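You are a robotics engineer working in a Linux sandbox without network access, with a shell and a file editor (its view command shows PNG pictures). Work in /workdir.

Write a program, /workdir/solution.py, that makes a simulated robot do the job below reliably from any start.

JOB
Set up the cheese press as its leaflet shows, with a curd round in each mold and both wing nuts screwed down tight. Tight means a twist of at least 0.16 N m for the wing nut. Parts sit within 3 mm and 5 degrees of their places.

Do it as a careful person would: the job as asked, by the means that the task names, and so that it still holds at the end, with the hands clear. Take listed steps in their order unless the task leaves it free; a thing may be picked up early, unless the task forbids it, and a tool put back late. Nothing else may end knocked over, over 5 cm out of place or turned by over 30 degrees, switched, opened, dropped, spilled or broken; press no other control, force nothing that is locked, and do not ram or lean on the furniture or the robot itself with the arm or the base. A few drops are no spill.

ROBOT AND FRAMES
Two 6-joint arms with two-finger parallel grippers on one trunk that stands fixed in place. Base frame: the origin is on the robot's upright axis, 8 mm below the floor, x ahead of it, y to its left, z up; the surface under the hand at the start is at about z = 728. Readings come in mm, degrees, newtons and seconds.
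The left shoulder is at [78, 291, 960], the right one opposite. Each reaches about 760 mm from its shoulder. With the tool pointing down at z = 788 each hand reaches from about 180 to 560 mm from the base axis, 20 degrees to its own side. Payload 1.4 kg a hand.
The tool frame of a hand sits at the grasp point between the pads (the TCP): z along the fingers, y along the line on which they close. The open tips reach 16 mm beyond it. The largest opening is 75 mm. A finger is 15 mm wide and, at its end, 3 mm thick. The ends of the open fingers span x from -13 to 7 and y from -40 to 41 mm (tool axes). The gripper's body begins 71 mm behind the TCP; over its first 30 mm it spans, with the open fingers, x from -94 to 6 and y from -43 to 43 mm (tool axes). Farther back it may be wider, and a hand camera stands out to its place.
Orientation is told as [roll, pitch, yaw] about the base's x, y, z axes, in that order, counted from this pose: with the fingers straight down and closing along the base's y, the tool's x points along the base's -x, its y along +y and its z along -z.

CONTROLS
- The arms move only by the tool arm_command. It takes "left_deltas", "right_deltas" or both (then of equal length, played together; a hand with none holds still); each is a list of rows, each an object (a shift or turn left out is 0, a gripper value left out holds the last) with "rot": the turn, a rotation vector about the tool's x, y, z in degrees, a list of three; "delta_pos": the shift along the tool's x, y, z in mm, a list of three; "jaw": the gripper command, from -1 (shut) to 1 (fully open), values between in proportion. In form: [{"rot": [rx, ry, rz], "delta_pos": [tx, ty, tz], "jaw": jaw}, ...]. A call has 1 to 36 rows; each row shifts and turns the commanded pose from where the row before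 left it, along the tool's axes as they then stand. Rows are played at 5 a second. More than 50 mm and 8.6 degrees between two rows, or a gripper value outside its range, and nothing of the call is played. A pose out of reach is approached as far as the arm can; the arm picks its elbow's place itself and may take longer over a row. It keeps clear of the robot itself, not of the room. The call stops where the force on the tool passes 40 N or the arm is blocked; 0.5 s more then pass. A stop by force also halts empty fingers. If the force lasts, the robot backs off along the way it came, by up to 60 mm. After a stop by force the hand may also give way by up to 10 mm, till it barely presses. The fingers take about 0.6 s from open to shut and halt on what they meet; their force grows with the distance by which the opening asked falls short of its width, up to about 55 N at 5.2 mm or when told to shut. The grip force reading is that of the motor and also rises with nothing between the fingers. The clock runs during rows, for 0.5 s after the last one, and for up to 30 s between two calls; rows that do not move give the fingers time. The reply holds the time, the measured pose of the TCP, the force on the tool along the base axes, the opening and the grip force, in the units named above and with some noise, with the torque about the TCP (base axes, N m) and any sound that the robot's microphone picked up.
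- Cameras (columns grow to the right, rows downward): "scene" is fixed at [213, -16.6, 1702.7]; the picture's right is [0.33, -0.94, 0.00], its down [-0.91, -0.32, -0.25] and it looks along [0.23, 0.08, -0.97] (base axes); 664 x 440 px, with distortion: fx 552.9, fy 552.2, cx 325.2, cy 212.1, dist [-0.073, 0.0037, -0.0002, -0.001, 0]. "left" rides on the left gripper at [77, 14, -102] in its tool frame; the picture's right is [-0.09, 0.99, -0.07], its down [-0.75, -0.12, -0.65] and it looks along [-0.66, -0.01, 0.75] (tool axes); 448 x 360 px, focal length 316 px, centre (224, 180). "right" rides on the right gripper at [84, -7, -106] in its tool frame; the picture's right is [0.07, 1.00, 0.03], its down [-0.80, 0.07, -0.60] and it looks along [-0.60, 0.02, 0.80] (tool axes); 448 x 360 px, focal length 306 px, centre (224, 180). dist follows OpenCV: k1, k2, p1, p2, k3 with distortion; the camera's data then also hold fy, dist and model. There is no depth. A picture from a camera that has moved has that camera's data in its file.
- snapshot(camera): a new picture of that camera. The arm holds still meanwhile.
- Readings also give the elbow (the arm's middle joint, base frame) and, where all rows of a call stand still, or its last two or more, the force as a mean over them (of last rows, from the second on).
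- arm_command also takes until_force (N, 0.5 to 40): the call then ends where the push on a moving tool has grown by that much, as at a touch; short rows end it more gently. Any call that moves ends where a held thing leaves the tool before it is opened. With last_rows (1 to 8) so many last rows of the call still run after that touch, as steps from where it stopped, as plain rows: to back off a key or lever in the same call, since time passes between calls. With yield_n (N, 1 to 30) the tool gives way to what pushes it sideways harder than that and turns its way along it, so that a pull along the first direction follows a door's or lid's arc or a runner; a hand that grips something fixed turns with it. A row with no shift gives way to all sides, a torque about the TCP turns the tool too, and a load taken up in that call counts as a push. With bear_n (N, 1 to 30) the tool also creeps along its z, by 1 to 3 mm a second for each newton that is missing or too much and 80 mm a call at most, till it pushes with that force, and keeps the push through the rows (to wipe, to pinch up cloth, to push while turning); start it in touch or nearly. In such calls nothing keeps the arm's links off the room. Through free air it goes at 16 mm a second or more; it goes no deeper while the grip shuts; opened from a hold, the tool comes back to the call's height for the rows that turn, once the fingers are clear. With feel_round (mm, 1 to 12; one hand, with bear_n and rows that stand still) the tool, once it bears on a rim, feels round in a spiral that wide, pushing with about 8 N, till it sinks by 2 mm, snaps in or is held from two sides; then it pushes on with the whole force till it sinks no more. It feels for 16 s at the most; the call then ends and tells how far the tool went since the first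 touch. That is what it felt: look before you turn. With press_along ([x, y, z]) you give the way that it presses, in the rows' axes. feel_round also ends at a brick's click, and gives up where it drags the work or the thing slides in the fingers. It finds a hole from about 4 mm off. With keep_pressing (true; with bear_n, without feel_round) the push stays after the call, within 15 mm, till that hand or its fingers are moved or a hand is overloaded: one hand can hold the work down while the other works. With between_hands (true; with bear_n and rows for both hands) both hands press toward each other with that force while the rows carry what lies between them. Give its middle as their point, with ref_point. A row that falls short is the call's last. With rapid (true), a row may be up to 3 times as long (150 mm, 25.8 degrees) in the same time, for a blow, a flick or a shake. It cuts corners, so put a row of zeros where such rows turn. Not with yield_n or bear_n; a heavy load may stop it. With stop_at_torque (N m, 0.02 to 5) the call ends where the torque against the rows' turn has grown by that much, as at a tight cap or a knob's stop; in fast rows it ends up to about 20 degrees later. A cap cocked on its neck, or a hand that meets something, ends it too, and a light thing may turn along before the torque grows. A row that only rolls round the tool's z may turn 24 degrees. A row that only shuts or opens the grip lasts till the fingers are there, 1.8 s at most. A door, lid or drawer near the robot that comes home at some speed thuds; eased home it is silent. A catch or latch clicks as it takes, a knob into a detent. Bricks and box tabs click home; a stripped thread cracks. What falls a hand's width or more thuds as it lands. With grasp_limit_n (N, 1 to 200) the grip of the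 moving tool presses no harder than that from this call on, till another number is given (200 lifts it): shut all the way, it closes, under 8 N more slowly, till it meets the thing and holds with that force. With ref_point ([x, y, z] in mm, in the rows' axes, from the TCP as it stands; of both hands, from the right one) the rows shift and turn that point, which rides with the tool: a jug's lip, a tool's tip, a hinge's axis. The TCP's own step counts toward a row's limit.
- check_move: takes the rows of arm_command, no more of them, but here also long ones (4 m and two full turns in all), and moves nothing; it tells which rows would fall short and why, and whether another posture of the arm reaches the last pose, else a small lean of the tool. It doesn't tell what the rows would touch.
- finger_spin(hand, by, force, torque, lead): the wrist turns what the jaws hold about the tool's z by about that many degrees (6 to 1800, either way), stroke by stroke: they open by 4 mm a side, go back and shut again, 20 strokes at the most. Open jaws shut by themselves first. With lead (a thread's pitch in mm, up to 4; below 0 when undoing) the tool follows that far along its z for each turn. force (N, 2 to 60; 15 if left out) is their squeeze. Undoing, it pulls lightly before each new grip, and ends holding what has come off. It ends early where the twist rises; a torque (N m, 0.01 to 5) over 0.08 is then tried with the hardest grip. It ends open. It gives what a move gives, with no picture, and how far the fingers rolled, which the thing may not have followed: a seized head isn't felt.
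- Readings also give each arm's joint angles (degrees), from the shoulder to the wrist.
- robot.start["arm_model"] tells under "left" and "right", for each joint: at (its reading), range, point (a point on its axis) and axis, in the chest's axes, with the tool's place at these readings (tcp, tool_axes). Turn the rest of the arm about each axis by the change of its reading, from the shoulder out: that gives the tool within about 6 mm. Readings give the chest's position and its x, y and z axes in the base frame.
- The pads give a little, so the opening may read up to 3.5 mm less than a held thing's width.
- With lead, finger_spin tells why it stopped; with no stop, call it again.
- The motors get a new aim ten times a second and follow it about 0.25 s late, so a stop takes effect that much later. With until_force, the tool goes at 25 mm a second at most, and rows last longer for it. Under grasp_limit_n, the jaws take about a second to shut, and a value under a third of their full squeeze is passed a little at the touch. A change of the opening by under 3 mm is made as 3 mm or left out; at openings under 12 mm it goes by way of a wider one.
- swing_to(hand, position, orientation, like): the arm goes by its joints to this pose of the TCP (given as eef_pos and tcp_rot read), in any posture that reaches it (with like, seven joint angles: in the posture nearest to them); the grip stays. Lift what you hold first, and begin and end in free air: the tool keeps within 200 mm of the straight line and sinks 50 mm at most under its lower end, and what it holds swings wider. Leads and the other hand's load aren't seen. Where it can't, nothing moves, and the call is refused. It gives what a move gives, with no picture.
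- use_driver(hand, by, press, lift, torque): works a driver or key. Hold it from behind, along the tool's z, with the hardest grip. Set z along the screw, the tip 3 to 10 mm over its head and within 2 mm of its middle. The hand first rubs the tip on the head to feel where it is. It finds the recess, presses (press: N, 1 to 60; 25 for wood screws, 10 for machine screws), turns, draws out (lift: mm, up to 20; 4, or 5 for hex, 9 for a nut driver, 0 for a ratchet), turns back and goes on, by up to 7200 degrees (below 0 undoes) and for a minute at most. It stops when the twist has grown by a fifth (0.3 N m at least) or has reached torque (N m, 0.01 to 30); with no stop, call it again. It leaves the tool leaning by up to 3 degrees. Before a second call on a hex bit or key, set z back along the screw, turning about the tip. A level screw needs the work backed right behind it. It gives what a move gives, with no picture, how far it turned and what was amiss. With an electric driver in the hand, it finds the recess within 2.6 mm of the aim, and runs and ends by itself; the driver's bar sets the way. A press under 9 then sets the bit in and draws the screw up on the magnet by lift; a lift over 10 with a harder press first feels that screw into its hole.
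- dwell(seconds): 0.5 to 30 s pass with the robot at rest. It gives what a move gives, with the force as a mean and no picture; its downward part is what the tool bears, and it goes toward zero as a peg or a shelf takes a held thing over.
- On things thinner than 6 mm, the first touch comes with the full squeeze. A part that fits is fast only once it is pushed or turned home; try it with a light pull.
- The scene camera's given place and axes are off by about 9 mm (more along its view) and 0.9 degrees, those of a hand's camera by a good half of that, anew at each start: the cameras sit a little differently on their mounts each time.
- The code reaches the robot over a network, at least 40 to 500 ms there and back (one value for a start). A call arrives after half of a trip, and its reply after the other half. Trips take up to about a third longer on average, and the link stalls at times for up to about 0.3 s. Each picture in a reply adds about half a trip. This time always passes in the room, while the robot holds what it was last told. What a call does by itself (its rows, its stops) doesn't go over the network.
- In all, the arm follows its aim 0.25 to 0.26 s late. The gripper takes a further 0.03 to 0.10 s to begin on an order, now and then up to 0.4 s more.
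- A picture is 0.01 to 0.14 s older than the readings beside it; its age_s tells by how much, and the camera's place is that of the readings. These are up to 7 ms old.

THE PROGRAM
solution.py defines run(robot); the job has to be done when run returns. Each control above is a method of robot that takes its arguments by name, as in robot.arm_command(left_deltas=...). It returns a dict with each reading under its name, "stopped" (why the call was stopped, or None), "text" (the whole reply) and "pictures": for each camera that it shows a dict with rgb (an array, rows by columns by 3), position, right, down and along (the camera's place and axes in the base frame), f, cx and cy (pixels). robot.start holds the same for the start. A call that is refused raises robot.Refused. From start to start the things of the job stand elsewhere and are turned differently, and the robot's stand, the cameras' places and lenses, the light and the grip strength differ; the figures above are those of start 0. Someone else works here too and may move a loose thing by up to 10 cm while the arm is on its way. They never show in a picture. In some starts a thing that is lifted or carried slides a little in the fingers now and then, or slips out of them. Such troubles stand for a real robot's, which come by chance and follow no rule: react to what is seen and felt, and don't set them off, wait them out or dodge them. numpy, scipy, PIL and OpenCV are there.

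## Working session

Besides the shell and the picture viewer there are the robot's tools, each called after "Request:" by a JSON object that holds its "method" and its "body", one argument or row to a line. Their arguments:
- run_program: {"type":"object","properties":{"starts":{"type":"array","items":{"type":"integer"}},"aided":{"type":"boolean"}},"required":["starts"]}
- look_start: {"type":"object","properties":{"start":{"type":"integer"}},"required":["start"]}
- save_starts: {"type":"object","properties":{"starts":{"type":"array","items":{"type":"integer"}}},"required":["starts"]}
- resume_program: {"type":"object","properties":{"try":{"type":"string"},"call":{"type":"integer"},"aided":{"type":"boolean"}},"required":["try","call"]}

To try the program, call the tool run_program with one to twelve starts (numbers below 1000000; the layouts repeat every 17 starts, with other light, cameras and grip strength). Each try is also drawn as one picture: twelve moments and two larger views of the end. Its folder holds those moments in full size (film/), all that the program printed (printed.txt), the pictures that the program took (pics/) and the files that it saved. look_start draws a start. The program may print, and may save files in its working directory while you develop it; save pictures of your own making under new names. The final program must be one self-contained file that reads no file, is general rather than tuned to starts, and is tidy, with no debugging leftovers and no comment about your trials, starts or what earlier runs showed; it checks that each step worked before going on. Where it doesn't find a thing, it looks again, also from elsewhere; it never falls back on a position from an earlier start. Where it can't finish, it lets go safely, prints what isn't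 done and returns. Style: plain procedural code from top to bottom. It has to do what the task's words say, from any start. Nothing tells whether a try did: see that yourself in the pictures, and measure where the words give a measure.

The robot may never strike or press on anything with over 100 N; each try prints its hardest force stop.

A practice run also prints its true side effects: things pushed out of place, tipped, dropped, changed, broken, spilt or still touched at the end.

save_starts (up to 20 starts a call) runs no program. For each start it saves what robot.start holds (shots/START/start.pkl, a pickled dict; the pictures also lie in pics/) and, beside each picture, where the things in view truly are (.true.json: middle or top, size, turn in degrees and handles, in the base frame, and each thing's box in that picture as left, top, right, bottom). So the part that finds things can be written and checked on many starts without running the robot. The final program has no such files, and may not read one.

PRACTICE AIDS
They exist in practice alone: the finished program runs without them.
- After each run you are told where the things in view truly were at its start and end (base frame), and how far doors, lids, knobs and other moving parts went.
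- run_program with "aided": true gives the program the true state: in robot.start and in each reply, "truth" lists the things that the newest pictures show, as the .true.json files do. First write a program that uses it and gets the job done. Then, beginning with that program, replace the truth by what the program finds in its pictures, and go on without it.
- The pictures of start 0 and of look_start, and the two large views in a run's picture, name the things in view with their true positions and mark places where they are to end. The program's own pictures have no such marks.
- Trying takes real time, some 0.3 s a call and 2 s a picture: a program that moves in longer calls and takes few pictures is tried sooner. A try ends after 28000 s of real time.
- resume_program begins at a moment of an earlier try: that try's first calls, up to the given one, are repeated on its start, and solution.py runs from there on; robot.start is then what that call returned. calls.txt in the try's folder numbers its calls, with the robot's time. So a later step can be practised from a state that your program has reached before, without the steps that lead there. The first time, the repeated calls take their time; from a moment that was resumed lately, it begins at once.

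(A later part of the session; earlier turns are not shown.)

Request:
{"method": "run_program", "body": {
  "starts": [238,239,244,245,248,249]
}}

```text
start 238: the program ran to its end; ended at 1798 s after 1043 calls; force stops 0; side effects: none; picture: runs/059_start238/film.png
truly, at the start (base frame, mm): press base middle [468.0, -3.0, 829.0], turned -97.0 degrees; drip pan middle [350.0, 17.0, 752.0], turned 83.0 degrees; pressure bar middle [234.0, -2.0, 750.0], turned -97.0 degrees; curd round middle [386.0, 215.0, 760.0], turned 84.0 degrees; cheese mold middle [575.0, 203.0, 764.0], turned -162.0 degrees; wooden follower middle [567.0, 111.0, 756.0], turned -108.0 degrees; blue spring middle [455.0, 128.0, 754.0], turned 167.0 degrees; thick washer middle [311.0, 205.0, 746.0], turned -27.0 degrees; curd round middle [452.0, -211.0, 760.0], turned -65.0 degrees; cheese mold middle [562.0, -147.0, 766.0], turned -108.0 degrees; wooden follower middle [346.0, -187.0, 762.0], turned -1.0 degrees; blue spring middle [264.0, -142.0, 754.0], turned -14.0 degrees; thick washer middle [285.0, -180.0, 746.0], turned -134.0 degrees; wing nut middle [245.0, 138.0, 750.0], turned -119.0 degrees; wing nut middle [289.0, -242.0, 752.0], turned 33.0 degrees; blue work board middle [376.0, 9.0, 735.0], turned -90.0 degrees
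truly, at the end (base frame, mm): press base middle [333.0, 2.0, 829.0], turned -89.0 degrees; drip pan middle [333.0, 2.0, 779.0], turned 91.0 degrees; pressure bar middle [333.0, 2.0, 863.0], turned -89.0 degrees; cheese mold middle [333.0, 37.0, 802.0], turned -116.0 degrees; wooden follower middle [334.0, 36.0, 834.0], turned -94.0 degrees; blue spring middle [330.0, 89.0, 885.0], turned 178.0 degrees; thick washer middle [331.0, 87.0, 902.0], turned -58.0 degrees; cheese mold middle [333.0, -33.0, 802.0], turned -166.0 degrees; wooden follower middle [332.0, -33.0, 834.0], turned 27.0 degrees; blue spring middle [334.0, -85.0, 885.0], turned 100.0 degrees; thick washer middle [334.0, -84.0, 902.0], turned -105.0 degrees; wing nut middle [331.0, 88.0, 917.0], turned -76.0 degrees; wing nut middle [334.0, -84.0, 917.0], turned -164.0 degrees; napkin middle [280.0, -374.0, 748.0], its own corners [[359.0, -297.0, 773.0], [201.0, -307.0, 742.0], [210.0, -439.0, 733.0], [365.0, -410.0, 739.0]], 24% lying open; folded red t-shirt middle [312.0, 412.0, 760.0], turned -89.0 degrees; bread basket middle [283.0, -373.0, 745.0], turned -90.0 degrees
Mishap: the spring slid in the fingers.
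The press is set up and both wing nuts are tight.

start 239: the program ran to its end; ended at 2021 s after 1132 calls; force stops 0; side effects: none; picture: runs/059_start239/film.png
truly, at the start (base frame, mm): press base middle [633.0, 58.0, 814.0], turned 93.0 degrees; drip pan middle [421.0, 92.0, 737.0], turned 119.0 degrees; pressure bar middle [313.0, 103.0, 722.0], turned 82.0 degrees; curd round middle [489.0, 288.0, 745.0], turned 19.0 degrees; cheese mold middle [659.0, 312.0, 756.0], turned -86.0 degrees; wooden follower middle [443.0, 237.0, 747.0], turned 173.0 degrees; blue spring middle [540.0, 211.0, 739.0], turned -131.0 degrees; thick washer middle [355.0, 293.0, 731.0], turned -126.0 degrees; curd round middle [476.0, -37.0, 745.0], turned 34.0 degrees; cheese mold middle [700.0, -142.0, 750.0], turned 134.0 degrees; wooden follower middle [595.0, -185.0, 747.0], turned 151.0 degrees; blue spring middle [380.0, -75.0, 739.0], turned -93.0 degrees; thick washer middle [393.0, -144.0, 731.0], turned 29.0 degrees; wing nut middle [587.0, 229.0, 735.0], turned -176.0 degrees; wing nut middle [433.0, -166.0, 737.0], turned 98.0 degrees; blue work board middle [509.0, 82.0, 720.0], turned -88.0 degrees
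truly, at the end (base frame, mm): press base middle [408.0, -8.0, 814.0], turned 87.0 degrees; drip pan middle [408.0, -7.0, 765.0], turned 87.0 degrees; pressure bar middle [409.0, -8.0, 849.0], turned 88.0 degrees; cheese mold middle [409.0, 27.0, 787.0], turned -44.0 degrees; wooden follower middle [408.0, 27.0, 820.0], turned 142.0 degrees; blue spring middle [404.0, -95.0, 871.0], turned -175.0 degrees; thick washer middle [412.0, 78.0, 888.0], turned -112.0 degrees; cheese mold middle [405.0, -41.0, 787.0], turned 132.0 degrees; wooden follower middle [407.0, -40.0, 820.0], turned -137.0 degrees; blue spring middle [412.0, 79.0, 871.0], turned -134.0 degrees; thick washer middle [404.0, -95.0, 888.0], turned -154.0 degrees; wing nut middle [405.0, -95.0, 903.0], turned 156.0 degrees; wing nut middle [412.0, 78.0, 903.0], turned 26.0 degrees; pepper shaker middle [386.0, -456.0, 743.0], turned 179.0 degrees; folded red t-shirt middle [426.0, 481.0, 745.0], turned -86.0 degrees; jam pot lid middle [365.0, -526.0, 728.0], turned -136.0 degrees
truly, parts that move: door lever turns from 0 (shut) to 40 (open) degrees: -0 at the start, -0 to -0 on the way, -0 at the end
Mishap: the spring slid in the fingers.
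The press is set up and both wing nuts are tight.

start 244: the program ran to its end; ended at 1943 s after 1090 calls; force stops 0; side effects: none; picture: runs/059_start244/film.png
truly, at the start (base frame, mm): press base middle [570.0, -97.0, 819.0], turned -176.0 degrees; drip pan middle [364.0, -27.0, 744.0], turned 79.0 degrees; pressure bar middle [242.0, -35.0, 742.0], turned -85.0 degrees; curd round middle [620.0, 33.0, 743.0], turned -90.0 degrees; cheese mold middle [511.0, 101.0, 762.0], turned 1.0 degrees; wooden follower middle [221.0, 142.0, 747.0], turned -85.0 degrees; blue spring middle [410.0, 87.0, 746.0], turned 112.0 degrees; thick washer middle [368.0, 191.0, 737.0], turned -75.0 degrees; curd round middle [211.0, -182.0, 745.0], turned 84.0 degrees; cheese mold middle [515.0, -237.0, 762.0], turned 138.0 degrees; wooden follower middle [378.0, -229.0, 754.0], turned 109.0 degrees; blue spring middle [307.0, -166.0, 746.0], turned 0.0 degrees; thick washer middle [316.0, -231.0, 737.0], turned 56.0 degrees; wing nut middle [445.0, 20.0, 741.0], turned -94.0 degrees; wing nut middle [305.0, -284.0, 743.0], turned -107.0 degrees; folded red t-shirt middle [356.0, 367.0, 751.0], turned -91.0 degrees
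truly, at the end (base frame, mm): press base middle [339.0, 18.0, 821.0], turned -89.0 degrees; drip pan middle [339.0, 19.0, 771.0], turned 92.0 degrees; pressure bar middle [340.0, 19.0, 856.0], turned -89.0 degrees; cheese mold middle [339.0, 53.0, 794.0], turned -104.0 degrees; wooden follower middle [338.0, 52.0, 826.0], turned -171.0 degrees; blue spring middle [338.0, 105.0, 878.0], turned 70.0 degrees; thick washer middle [337.0, 105.0, 895.0], turned -84.0 degrees; cheese mold middle [341.0, -14.0, 794.0], turned -91.0 degrees; wooden follower middle [341.0, -15.0, 826.0], turned 140.0 degrees; blue spring middle [342.0, -67.0, 878.0], turned 29.0 degrees; thick washer middle [341.0, -69.0, 895.0], turned 103.0 degrees; wing nut middle [337.0, 105.0, 910.0], turned -127.0 degrees; wing nut middle [341.0, -68.0, 910.0], turned -95.0 degrees; napkin middle [294.0, -416.0, 739.0], its own corners [[391.0, -343.0, 746.0], [214.0, -350.0, 725.0], [240.0, -466.0, 725.0], [382.0, -461.0, 740.0]], 26% lying open; folded red t-shirt middle [354.0, 374.0, 751.0], turned -91.0 degrees; bread basket middle [297.0, -416.0, 737.0], turned -93.0 degrees
The press is set up and both wing nuts are tight.

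start 245: the program ran to its end; ended at 2134 s after 1129 calls; force stops 0; side effects: none; picture: runs/059_start245/film.png
truly, at the start (base frame, mm): press base middle [603.0, -11.0, 829.0], turned -80.0 degrees; drip pan middle [438.0, 14.0, 752.0], turned -87.0 degrees; pressure bar middle [363.0, -8.0, 750.0], turned 92.0 degrees; curd round middle [722.0, 63.0, 752.0], turned -82.0 degrees; cheese mold middle [523.0, 133.0, 770.0], turned 24.0 degrees; wooden follower middle [533.0, 246.0, 762.0], turned -1.0 degrees; blue spring middle [449.0, 129.0, 754.0], turned -60.0 degrees; thick washer middle [467.0, 238.0, 745.0], turned -139.0 degrees; curd round middle [556.0, -232.0, 760.0], turned -165.0 degrees; cheese mold middle [659.0, -230.0, 770.0], turned -165.0 degrees; wooden follower middle [417.0, -187.0, 762.0], turned -54.0 degrees; blue spring middle [368.0, -178.0, 754.0], turned -41.0 degrees; thick washer middle [374.0, -222.0, 745.0], turned 87.0 degrees; wing nut middle [375.0, 211.0, 749.0], turned 124.0 degrees; wing nut middle [396.0, -274.0, 751.0], turned 137.0 degrees; folded red t-shirt middle [416.0, 396.0, 760.0], turned -87.0 degrees
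truly, at the end (base frame, mm): press base middle [361.0, -1.0, 829.0], turned -90.0 degrees; drip pan middle [360.0, -1.0, 779.0], turned -90.0 degrees; pressure bar middle [361.0, -1.0, 864.0], turned 90.0 degrees; cheese mold middle [359.0, 33.0, 802.0], turned -92.0 degrees; wooden follower middle [359.0, 34.0, 834.0], turned 14.0 degrees; blue spring middle [362.0, 85.0, 885.0], turned -164.0 degrees; thick washer middle [361.0, 86.0, 903.0], turned 176.0 degrees; cheese mold middle [360.0, -35.0, 802.0], turned 133.0 degrees; wooden follower middle [359.0, -34.0, 834.0], turned -24.0 degrees; blue spring middle [361.0, -86.0, 885.0], turned 75.0 degrees; thick washer middle [361.0, -88.0, 903.0], turned -162.0 degrees; wing nut middle [361.0, -87.0, 918.0], turned 120.0 degrees; wing nut middle [361.0, 86.0, 918.0], turned -141.0 degrees; pepper shaker middle [334.0, -530.0, 756.0], turned 135.0 degrees; folded red t-shirt middle [416.0, 396.0, 760.0], turned -87.0 degrees; folded yellow t-shirt middle [414.0, 399.0, 739.0], turned -89.0 degrees
truly, parts that move: door lever turns from 0 (shut) to 40 (open) degrees: -0 at the start, -0 to -0 on the way, -0 at the end
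The press is set up and both wing nuts are tight.

start 248: the program ran to its end; ended at 2195 s after 1264 calls; force stops 0; side effects: none; picture: runs/059_start248/film.png
truly, at the start (base frame, mm): press base middle [653.0, -53.0, 820.0], turned -125.0 degrees; drip pan middle [470.0, -94.0, 743.0], turned 81.0 degrees; pressure bar middle [376.0, -90.0, 741.0], turned 91.0 degrees; curd round middle [578.0, -363.0, 751.0], turned 49.0 degrees; cheese mold middle [658.0, 112.0, 762.0], turned 34.0 degrees; wooden follower middle [573.0, 136.0, 753.0], turned 157.0 degrees; blue spring middle [539.0, -182.0, 745.0], turned 125.0 degrees; thick washer middle [451.0, 76.0, 737.0], turned 102.0 degrees; curd round middle [322.0, -162.0, 738.0], turned 102.0 degrees; cheese mold middle [663.0, -267.0, 762.0], turned 156.0 degrees; wooden follower middle [520.0, 171.0, 753.0], turned -145.0 degrees; blue spring middle [369.0, -225.0, 745.0], turned 140.0 degrees; thick washer middle [374.0, -269.0, 737.0], turned 95.0 degrees; wing nut middle [455.0, 146.0, 741.0], turned -134.0 degrees; wing nut middle [363.0, -342.0, 741.0], turned 160.0 degrees; folded red t-shirt middle [452.0, 323.0, 751.0], turned -90.0 degrees
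truly, at the end (base frame, mm): press base middle [417.0, -5.0, 820.0], turned -94.0 degrees; drip pan middle [416.0, -5.0, 770.0], turned 86.0 degrees; pressure bar middle [417.0, -5.0, 854.0], turned 86.0 degrees; cheese mold middle [418.0, 29.0, 793.0], turned 75.0 degrees; wooden follower middle [414.0, -37.0, 825.0], turned -10.0 degrees; blue spring middle [424.0, 79.0, 876.0], turned 151.0 degrees; thick washer middle [423.0, 80.0, 893.0], turned -12.0 degrees; cheese mold middle [414.0, -38.0, 793.0], turned 80.0 degrees; wooden follower middle [417.0, 29.0, 825.0], turned -178.0 degrees; blue spring middle [411.0, -90.0, 876.0], turned -109.0 degrees; thick washer middle [410.0, -90.0, 893.0], turned 106.0 degrees; wing nut middle [411.0, -91.0, 908.0], turned 25.0 degrees; wing nut middle [423.0, 80.0, 908.0], turned -25.0 degrees; door lever middle [4.0, 529.0, 1020.0], turned to -0.0 degrees (shut 0.0, open 40.0); folded red t-shirt middle [452.0, 323.0, 751.0], turned -90.0 degrees; napkin middle [433.0, -466.0, 738.0], its own corners [[527.0, -387.0, 725.0], [364.0, -394.0, 724.0], [371.0, -535.0, 724.0], [521.0, -551.0, 730.0]], 27% lying open
truly, parts that move: door lever turns from 0 (shut) to 40 (open) degrees: -0 at the start, -0 to -0 on the way, -0 at the end
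Mishap: the nut slid in the fingers.
Mishap: there is no way to put the nut down.
Mishap: the nut does not come down.
The press is set up and both wing nuts are tight.

start 249: the program ran to its end; ended at 1900 s after 1141 calls; force stops 0; side effects: none; picture: runs/059_start249/film.png
truly, at the start (base frame, mm): press base middle [654.0, -19.0, 818.0], turned -153.0 degrees; drip pan middle [489.0, 8.0, 741.0], turned 74.0 degrees; pressure bar middle [391.0, 12.0, 739.0], turned 75.0 degrees; curd round middle [551.0, 168.0, 749.0], turned 111.0 degrees; cheese mold middle [698.0, 205.0, 760.0], turned -16.0 degrees; wooden follower middle [450.0, 196.0, 751.0], turned 78.0 degrees; blue spring middle [335.0, -87.0, 732.0], turned 135.0 degrees; thick washer middle [374.0, 149.0, 735.0], turned -8.0 degrees; curd round middle [458.0, -170.0, 749.0], turned -131.0 degrees; cheese mold middle [604.0, -276.0, 760.0], turned 107.0 degrees; wooden follower middle [514.0, -197.0, 751.0], turned 33.0 degrees; blue spring middle [408.0, -171.0, 743.0], turned 75.0 degrees; thick washer middle [369.0, -192.0, 735.0], turned 162.0 degrees; wing nut middle [583.0, 249.0, 738.0], turned -73.0 degrees; wing nut middle [372.0, -244.0, 740.0], turned -148.0 degrees; pepper shaker middle [336.0, -530.0, 746.0], turned 123.0 degrees
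truly, at the end (base frame, mm): press base middle [409.0, -17.0, 819.0], turned -80.0 degrees; drip pan middle [409.0, -18.0, 769.0], turned -80.0 degrees; pressure bar middle [409.0, -18.0, 854.0], turned 100.0 degrees; cheese mold middle [402.0, 16.0, 792.0], turned 33.0 degrees; wooden follower middle [401.0, 16.0, 824.0], turned 57.0 degrees; blue spring middle [393.0, 69.0, 876.0], turned 6.0 degrees; thick washer middle [394.0, 69.0, 894.0], turned 18.0 degrees; cheese mold middle [414.0, -53.0, 792.0], turned 57.0 degrees; wooden follower middle [414.0, -52.0, 824.0], turned 57.0 degrees; blue spring middle [424.0, -103.0, 876.0], turned 78.0 degrees; thick washer middle [425.0, -103.0, 894.0], turned -173.0 degrees; wing nut middle [424.0, -104.0, 909.0], turned 136.0 degrees; wing nut middle [393.0, 69.0, 909.0], turned 79.0 degrees; door lever middle [51.0, 633.0, 1019.0], turned to -0.0 degrees (shut 0.0, open 40.0); napkin middle [398.0, -381.0, 739.0], its own corners [[483.0, -315.0, 723.0], [324.0, -314.0, 723.0], [353.0, -423.0, 734.0], [475.0, -414.0, 729.0]], 22% lying open; pepper shaker middle [336.0, -530.0, 746.0], turned 123.0 degrees
truly, parts that move: door lever turns from 0 (shut) to 40 (open) degrees: -0 at the start, -0 to -0 on the way, -0 at the end
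The press is set up and both wing nuts are tight.
```

```bash
cmp /workdir/solution.py /workdir/dev/final_059.py && echo same; wc -l /workdir/solution.py; grep -n "open(\|imwrite\|\.save(\|truth" /workdir/solution.py | head
```

```text
same
2444 /workdir/solution.py
```

Request:
{"method": "run_program", "body": {
  "starts": [241,243,252,281]
}}

```text
start 241: the program ran to its end; ended at 2089 s after 1161 calls; force stops 0; side effects: none; picture: runs/060_start241/film.png
truly, at the start (base frame, mm): press base middle [504.0, 45.0, 818.0], turned -68.0 degrees; drip pan middle [330.0, 30.0, 744.0], turned 92.0 degrees; pressure bar middle [256.0, 52.0, 742.0], turned 93.0 degrees; curd round middle [277.0, 253.0, 752.0], turned 2.0 degrees; cheese mold middle [554.0, 217.0, 756.0], turned -12.0 degrees; wooden follower middle [300.0, -128.0, 754.0], turned 52.0 degrees; blue spring middle [181.0, -24.0, 730.0], turned -83.0 degrees; thick washer middle [171.0, 233.0, 727.0], turned -32.0 degrees; curd round middle [399.0, 189.0, 752.0], turned 73.0 degrees; cheese mold middle [524.0, -192.0, 762.0], turned -99.0 degrees; wooden follower middle [184.0, -112.0, 747.0], turned 87.0 degrees; blue spring middle [262.0, -102.0, 746.0], turned -92.0 degrees; thick washer middle [267.0, -171.0, 738.0], turned -131.0 degrees; wing nut middle [543.0, 284.0, 730.0], turned -102.0 degrees; wing nut middle [302.0, -180.0, 742.0], turned 94.0 degrees; napkin middle [294.0, -336.0, 743.0], its own corners [[360.0, -265.0, 727.0], [203.0, -277.0, 738.0], [253.0, -408.0, 727.0], [383.0, -416.0, 730.0]], 26% lying open
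truly, at the end (base frame, mm): press base middle [351.0, 17.0, 818.0], turned -91.0 degrees; drip pan middle [350.0, 17.0, 771.0], turned 89.0 degrees; pressure bar middle [351.0, 17.0, 852.0], turned 89.0 degrees; cheese mold middle [350.0, 50.0, 792.0], turned 38.0 degrees; wooden follower middle [351.0, 51.0, 823.0], turned 160.0 degrees; blue spring middle [349.0, -65.0, 873.0], turned -97.0 degrees; thick washer middle [352.0, 100.0, 889.0], turned -167.0 degrees; cheese mold middle [349.0, -16.0, 792.0], turned 35.0 degrees; wooden follower middle [350.0, -15.0, 823.0], turned -111.0 degrees; blue spring middle [353.0, 99.0, 873.0], turned -41.0 degrees; thick washer middle [349.0, -66.0, 889.0], turned -29.0 degrees; wing nut middle [349.0, -66.0, 903.0], turned -87.0 degrees; wing nut middle [353.0, 100.0, 903.0], turned 22.0 degrees; folded red t-shirt middle [283.0, 447.0, 753.0], turned -86.0 degrees; napkin middle [294.0, -336.0, 743.0], its own corners [[360.0, -265.0, 727.0], [203.0, -277.0, 738.0], [253.0, -408.0, 727.0], [383.0, -416.0, 730.0]], 26% lying open; pepper shaker middle [218.0, -494.0, 752.0], turned 179.0 degrees
Mishap: the bar slipped out of the fingers.
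The press is set up and both wing nuts are tight.

start 243: the program ran to its end; ended at 3069 s after 1481 calls; force stops 0; side effects: press bar is still touched; press washer is still touched; picture: runs/060_start243/film.png
truly, at the start (base frame, mm): press base middle [629.0, 26.0, 824.0], turned -171.0 degrees; drip pan middle [435.0, -60.0, 751.0], turned -92.0 degrees; pressure bar middle [383.0, -29.0, 749.0], turned 88.0 degrees; curd round middle [497.0, 137.0, 758.0], turned -93.0 degrees; cheese mold middle [613.0, -85.0, 769.0], turned -87.0 degrees; wooden follower middle [484.0, 220.0, 760.0], turned -36.0 degrees; blue spring middle [354.0, 210.0, 753.0], turned -28.0 degrees; thick washer middle [420.0, 165.0, 745.0], turned -162.0 degrees; curd round middle [561.0, -248.0, 758.0], turned 158.0 degrees; cheese mold middle [640.0, -241.0, 769.0], turned -2.0 degrees; wooden follower middle [536.0, -121.0, 760.0], turned -75.0 degrees; blue spring middle [379.0, -152.0, 753.0], turned 149.0 degrees; thick washer middle [394.0, -204.0, 745.0], turned -40.0 degrees; wing nut middle [301.0, 183.0, 736.0], turned -26.0 degrees; wing nut middle [423.0, -240.0, 750.0], turned 118.0 degrees; pepper shaker middle [342.0, -559.0, 757.0], turned -131.0 degrees
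truly, at the end (base frame, mm): press base middle [235.0, -8.0, 805.0], turned -119.0 degrees; drip pan middle [251.0, -7.0, 759.0], turned 61.0 degrees; pressure bar middle [223.0, -8.0, 836.0], turned -119.0 degrees; cheese mold middle [243.0, 10.0, 782.0], turned 114.0 degrees; wooden follower middle [231.0, 9.0, 809.0], turned -108.0 degrees; blue spring middle [255.0, 64.0, 871.0], turned -147.0 degrees; thick washer middle [250.0, 63.0, 887.0], turned 63.0 degrees; cheese mold middle [216.0, -39.0, 772.0], turned -94.0 degrees; wooden follower middle [204.0, -39.0, 798.0], turned -1.0 degrees; blue spring middle [175.0, -80.0, 840.0], turned -66.0 degrees; thick washer middle [172.0, -80.0, 856.0], turned 112.0 degrees; wing nut middle [301.0, 183.0, 736.0], turned -26.0 degrees; wing nut middle [246.0, 63.0, 901.0], turned 116.0 degrees; folded red t-shirt middle [414.0, 380.0, 759.0], turned -87.0 degrees; napkin middle [414.0, -404.0, 748.0], its own corners [[488.0, -343.0, 734.0], [335.0, -331.0, 733.0], [370.0, -476.0, 733.0], [498.0, -484.0, 745.0]], 25% lying open; folded yellow t-shirt middle [412.0, 383.0, 738.0], turned -90.0 degrees
truly, parts that move: door lever turns from 0 (shut) to 40 (open) degrees: -0 at the start, -0 to -0 on the way, -0 at the end
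Mishap: the mold slid in the fingers.
Mishap: the press is not where it was.
Mishap: the press is not where it was.
Mishap: the press is not where it was.
Mishap: the press is not where it was.
Mishap: the press is not where it was.
Mishap: the press is not where it was.
Mishap: the press is not where it was.
Mishap: the press is not where it was.
Mishap: the press is not where it was.
Mishap: the press is not where it was.
Mishap: the press is not where it was.
Mishap: the press is not where it was.
Mishap: the press is not where it was.
Mishap: the press is not where it was.
Mishap: the press is not where it was.
Mishap: the press is not where it was.
Mishap: the press is not where it was.
Not done: the left nut
Not done: the right nut

start 252: the program ran to its end; ended at 2541 s after 1328 calls; force stops 0; side effects: none; picture: runs/060_start252/film.png
truly, at the start (base frame, mm): press base middle [663.0, 49.0, 822.0], turned -21.0 degrees; drip pan middle [488.0, 44.0, 747.0], turned 87.0 degrees; pressure bar middle [410.0, 62.0, 745.0], turned 90.0 degrees; curd round middle [478.0, -108.0, 755.0], turned -79.0 degrees; cheese mold middle [684.0, 267.0, 766.0], turned 93.0 degrees; wooden follower middle [532.0, 270.0, 757.0], turned -32.0 degrees; blue spring middle [359.0, 287.0, 738.0], turned 138.0 degrees; thick washer middle [355.0, 217.0, 730.0], turned 121.0 degrees; curd round middle [670.0, -250.0, 751.0], turned 176.0 degrees; cheese mold middle [612.0, -138.0, 766.0], turned -83.0 degrees; wooden follower middle [544.0, -215.0, 757.0], turned 108.0 degrees; blue spring middle [403.0, -113.0, 749.0], turned 127.0 degrees; thick washer middle [393.0, -162.0, 741.0], turned 109.0 degrees; wing nut middle [449.0, 304.0, 745.0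], turned -97.0 degrees; wing nut middle [410.0, -193.0, 747.0], turned -11.0 degrees; napkin middle [412.0, -329.0, 744.0], its own corners [[499.0, -262.0, 745.0], [339.0, -258.0, 730.0], [369.0, -401.0, 733.0], [493.0, -390.0, 758.0]], 22% lying open
truly, at the end (base frame, mm): press base middle [410.0, 27.0, 824.0], turned -101.0 degrees; drip pan middle [409.0, 27.0, 775.0], turned 79.0 degrees; pressure bar middle [410.0, 28.0, 859.0], turned 79.0 degrees; cheese mold middle [415.0, 60.0, 797.0], turned 153.0 degrees; wooden follower middle [416.0, 60.0, 829.0], turned -70.0 degrees; blue spring middle [425.0, 112.0, 880.0], turned -160.0 degrees; thick washer middle [426.0, 111.0, 897.0], turned 90.0 degrees; cheese mold middle [402.0, -6.0, 797.0], turned -36.0 degrees; wooden follower middle [402.0, -5.0, 829.0], turned 128.0 degrees; blue spring middle [393.0, -56.0, 880.0], turned -78.0 degrees; thick washer middle [393.0, -57.0, 897.0], turned 108.0 degrees; wing nut middle [394.0, -58.0, 912.0], turned -2.0 degrees; wing nut middle [426.0, 111.0, 912.0], turned 146.0 degrees; pepper shaker middle [313.0, -451.0, 756.0], turned 167.0 degrees; napkin middle [412.0, -329.0, 744.0], its own corners [[499.0, -262.0, 745.0], [339.0, -258.0, 730.0], [369.0, -401.0, 733.0], [493.0, -390.0, 758.0]], 22% lying open; bread basket middle [414.0, -329.0, 742.0], turned -94.0 degrees
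truly, parts that move: door lever turns from 0 (shut) to 40 (open) degrees: -0 at the start, -0 to -0 on the way, -0 at the end
Mishap: the nut slid in the fingers.
The press is set up and both wing nuts are tight.

start 281: the program ran to its end; ended at 2694 s after 1421 calls; force stops 0; side effects: none; picture: runs/060_start281/film.png
truly, at the start (base frame, mm): press base middle [648.0, -155.0, 812.0], turned 9.0 degrees; drip pan middle [453.0, -111.0, 735.0], turned 86.0 degrees; pressure bar middle [361.0, -85.0, 733.0], turned 74.0 degrees; curd round middle [560.0, -325.0, 743.0], turned -79.0 degrees; cheese mold middle [614.0, 108.0, 754.0], turned -143.0 degrees; wooden follower middle [321.0, 148.0, 740.0], turned -86.0 degrees; blue spring middle [503.0, 101.0, 737.0], turned -110.0 degrees; thick washer middle [402.0, 79.0, 729.0], turned 26.0 degrees; curd round middle [405.0, 146.0, 743.0], turned 33.0 degrees; cheese mold middle [649.0, -337.0, 754.0], turned 101.0 degrees; wooden follower middle [420.0, -236.0, 745.0], turned -38.0 degrees; blue spring middle [338.0, -256.0, 737.0], turned 98.0 degrees; thick washer middle [375.0, -295.0, 729.0], turned 71.0 degrees; wing nut middle [675.0, 16.0, 733.0], turned -76.0 degrees; wing nut middle [371.0, -327.0, 733.0], turned 3.0 degrees; napkin middle [384.0, -485.0, 731.0], its own corners [[470.0, -423.0, 747.0], [304.0, -417.0, 717.0], [316.0, -548.0, 717.0], [468.0, -557.0, 717.0]], 26% lying open
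truly, at the end (base frame, mm): press base middle [375.0, -10.0, 813.0], turned 91.0 degrees; drip pan middle [376.0, -10.0, 763.0], turned -89.0 degrees; pressure bar middle [376.0, -10.0, 848.0], turned 91.0 degrees; cheese mold middle [376.0, 26.0, 786.0], turned -89.0 degrees; wooden follower middle [375.0, 26.0, 818.0], turned -85.0 degrees; blue spring middle [373.0, 76.0, 870.0], turned 172.0 degrees; thick washer middle [377.0, -97.0, 887.0], turned 116.0 degrees; cheese mold middle [377.0, -43.0, 786.0], turned 43.0 degrees; wooden follower middle [378.0, -43.0, 818.0], turned 4.0 degrees; blue spring middle [376.0, -95.0, 870.0], turned 67.0 degrees; thick washer middle [373.0, 77.0, 887.0], turned -47.0 degrees; wing nut middle [377.0, -96.0, 902.0], turned 33.0 degrees; wing nut middle [374.0, 77.0, 902.0], turned -170.0 degrees; door lever middle [20.0, 523.0, 1013.0], turned to -0.0 degrees (shut 0.0, open 40.0); napkin middle [384.0, -485.0, 731.0], its own corners [[470.0, -423.0, 747.0], [304.0, -417.0, 717.0], [316.0, -548.0, 717.0], [468.0, -557.0, 717.0]], 26% lying open; bread basket middle [384.0, -485.0, 730.0], turned -94.0 degrees
truly, parts that move: door lever turns from 0 (shut) to 40 (open) degrees: -0 at the start, -0 to -0 on the way, -0 at the end
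Mishap: the nut does not catch the thread.
The press is set up and both wing nuts are tight.
```

View /workdir/runs/060_start243/film.png

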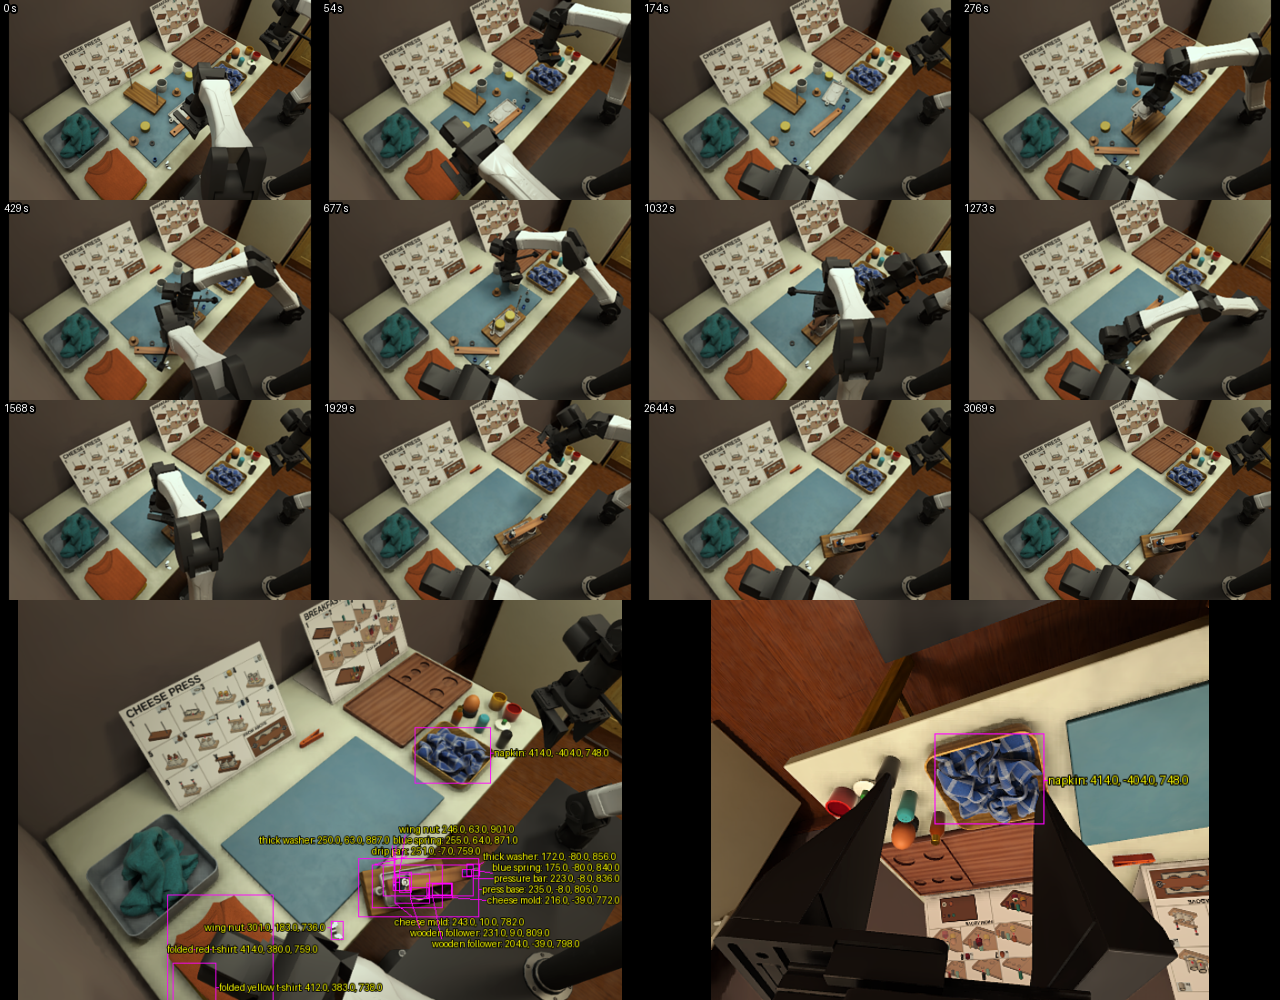

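```bash
cd /workdir/runs/060_start243; ls; cat printed.txt; ls pics | wc -l; ls pics | tail -80 | tr '\n' ' '; wc -l calls.txt; tail -5 calls.txt | cut -c1-300
```

```text
calls.txt
film
film.png
pics
printed.txt
solution.py
Mishap: the mold slid in the fingers.
Mishap: the press is not where it was.
Mishap: the press is not where it was.
Mishap: the press is not where it was.
Mishap: the press is not where it was.
Mishap: the press is not where it was.
Mishap: the press is not where it was.
Mishap: the press is not where it was.
Mishap: the press is not where it was.
Mishap: the press is not where it was.
Mishap: the press is not where it was.
Mishap: the press is not where it was.
Mishap: the press is not where it was.
Mishap: the press is not where it was.
Mishap: the press is not where it was.
Mishap: the press is not where it was.
Mishap: the press is not where it was.
Mishap: the press is not where it was.
Not done: the left nut
Not done: the right nut
1076
773_left.json 773_left.png 782_left.json 782_left.png 793_left.json 793_left.png 805_left.json 805_left.png 816_left.json 816_left.png 827_left.json 827_left.png 839_left.json 839_left.png 852_left.json 852_left.png 872_left.json 872_left.png 891_left.json 891_left.png 914_left.json 914_left.png 925_left.json 925_left.png 927_left.json 927_left.png 929_left.json 929_left.png 931_left.json 931_left.png 933_left.json 933_left.png 935_left.json 935_left.png 937_left.json 937_left.png 939_left.json 939_left.png 941_left.json 941_left.png 943_left.json 943_left.png 946_right.json 946_right.png 948_right.json 948_right.png 950_right.json 950_right.png 952_right.json 952_right.png 954_right.json 954_right.png 956_right.json 956_right.png 958_right.json 958_right.png 960_right.json 960_right.png 962_right.json 962_right.png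 964_right.json 964_right.png 966_right.json 966_right.png 969_right.json 969_right.png 972_left.json 972_left.png 974_left.json 974_left.png 977_right.json 977_right.png 979_right.json 979_right.png 982_left.json 982_left.png 990_left.json 990_left.png 997_left.json 997_left.png 1481 calls.txt
1477 3063.5 s arm_command
1478 3064.9 s arm_command
1479 3066.0 s arm_command
1480 3067.4 s arm_command
1481 3068.9 s arm_command
```

```bash
cd /workdir; grep -n "^def \|not where it was" solution.py | awk -F'(' '{print $1}' | tr '\n' ';'
```

```text
21:def turn;25:def turn_of;29:def frame;35:def carry;39:def point;43:def unit;47:def cross;51:def dot;55:def heading;59:def tilt;90:def shoulder;94:def nearer_hand;98:def chain;113:def forward;117:def inverse;138:def jacobian;145:def own_weight;154:def joint_error_terms;160:def foot_error;164:def true_angles;168:def motor_angles;173:def read_angles;193:def finger_sections;201:def camera_pose;206:def project;212:def rays;217:def screened;223:def sample;228:def mount;233:def locate_camera;241:def gripper_free;254:def edge_field;263:def prepare_view;270:def make_view;280:def finger_tips;301:def match_features;320:def adjust_calibration;364:def describe;372:def calibrate;387:def align;398:def circle;402:def polygon;409:def rectangle;413:def solid;418:def along_section;432:def shape;481:def new_thing;485:def sized;490:def middle;494:def section_distance;500:def distance;513:def section_span;525:def hides;548:def visible_edges;570:def find_edges;599:def freedom;605:def camera_freedom;611:def fit;670:def note;687:def tool_at;691:def posture_for;695:def rows_through;701:def send;722:def restart_command;731:def subdivide;743:def droop;753:def follow;775:def set_jaws;780:def look;786:def begin;805:def survey;831:def at_height;835:def tones_at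;846:def share;851:def board_guess;868:def find_board;907:def is_round;911:def off_board;918:def ground;922:def press;927:def support;939:def likeness;946:def best_views;954:def edge_maps;968:def match_shifts;987:def resting;995:def guesses;1016:def coloured_right;1024:def overlap;1031:def bare_ground;1044:def detect;1091:def finger_balls;1101:def arm_balls;1114:def map_clutter;1127:def on_map;1132:def clearance;1160:def joint_room;1166:def room;1170:def lying_about;1175:def straight;1183:def ways_to;1206:def free_way;1222:def travel;1236:def within_reach;1246:def slide;1251:def grip_on;1272:def grips;1288:def symmetries;1297:def way_out;1303:def shifted;1309:def rate_tools;1322:def rate_grips;1355:def park;1360:def vantage;1386:def stretch;1390:def take_stock;1406:def find_again;1421:        raise RuntimeError;1425:def still_there;1443:def rate_picking;1455:def best_of;1459:def arrive;1468:def blur;1473:def nut_by_faces;1477:def grip_freedom;1491:def refit;1509:def watch;1519:def close_on;1531:def check_width;1539:def find_swing;1552:def fit_in_fingers;1566:def keep_grip;1576:def check_grip;1585:def fits_in;1595:def reach_for;1617:def wing_grip;1622:def meeting_postures;1641:def meeting;1656:def hand_over;1678:def to_pass_on;1683:def better_raked;1689:def rake;1717:def take;1746:def best_goal;1754:def relax;1759:def let_go;1769:def put_down;1792:def footprint;1797:def spots_on_board;1803:def free_spots;1824:def ways_to_rest;1842:def best_spot;1857:def rate_moving;1874:def put_aside;1882:def move_aside;1892:def fetch;1936:def part_at;1940:def on_press;1944:def in_press;1948:def about;1953:def spin_on_press;1957:def work_spot;1969:def shut_in;1977:def place_base;1991:def measure;1997:        raise RuntimeError;2000:def sight;2013:def bring;2020:def lower;2032:def hover;2057:def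 search_step;2063:def dip;2069:def thread;2098:def settle;2112:def stack;2132:def catch_thread;2152:def start_nut;2163:def sits;2184:def handiness;2198:def set_up;2211:def wing_tool;2216:def stroke;2236:def screw_down;2274:def succeeds;2284:def put_away;2305:def withdraw;2315:def clear_hands;2324:def look_round;2337:def find_press;2351:def review_press;2380:def recover;2391:def first_look;2408:def undone;2412:def next_step;2425:def work;2436:def run;
```

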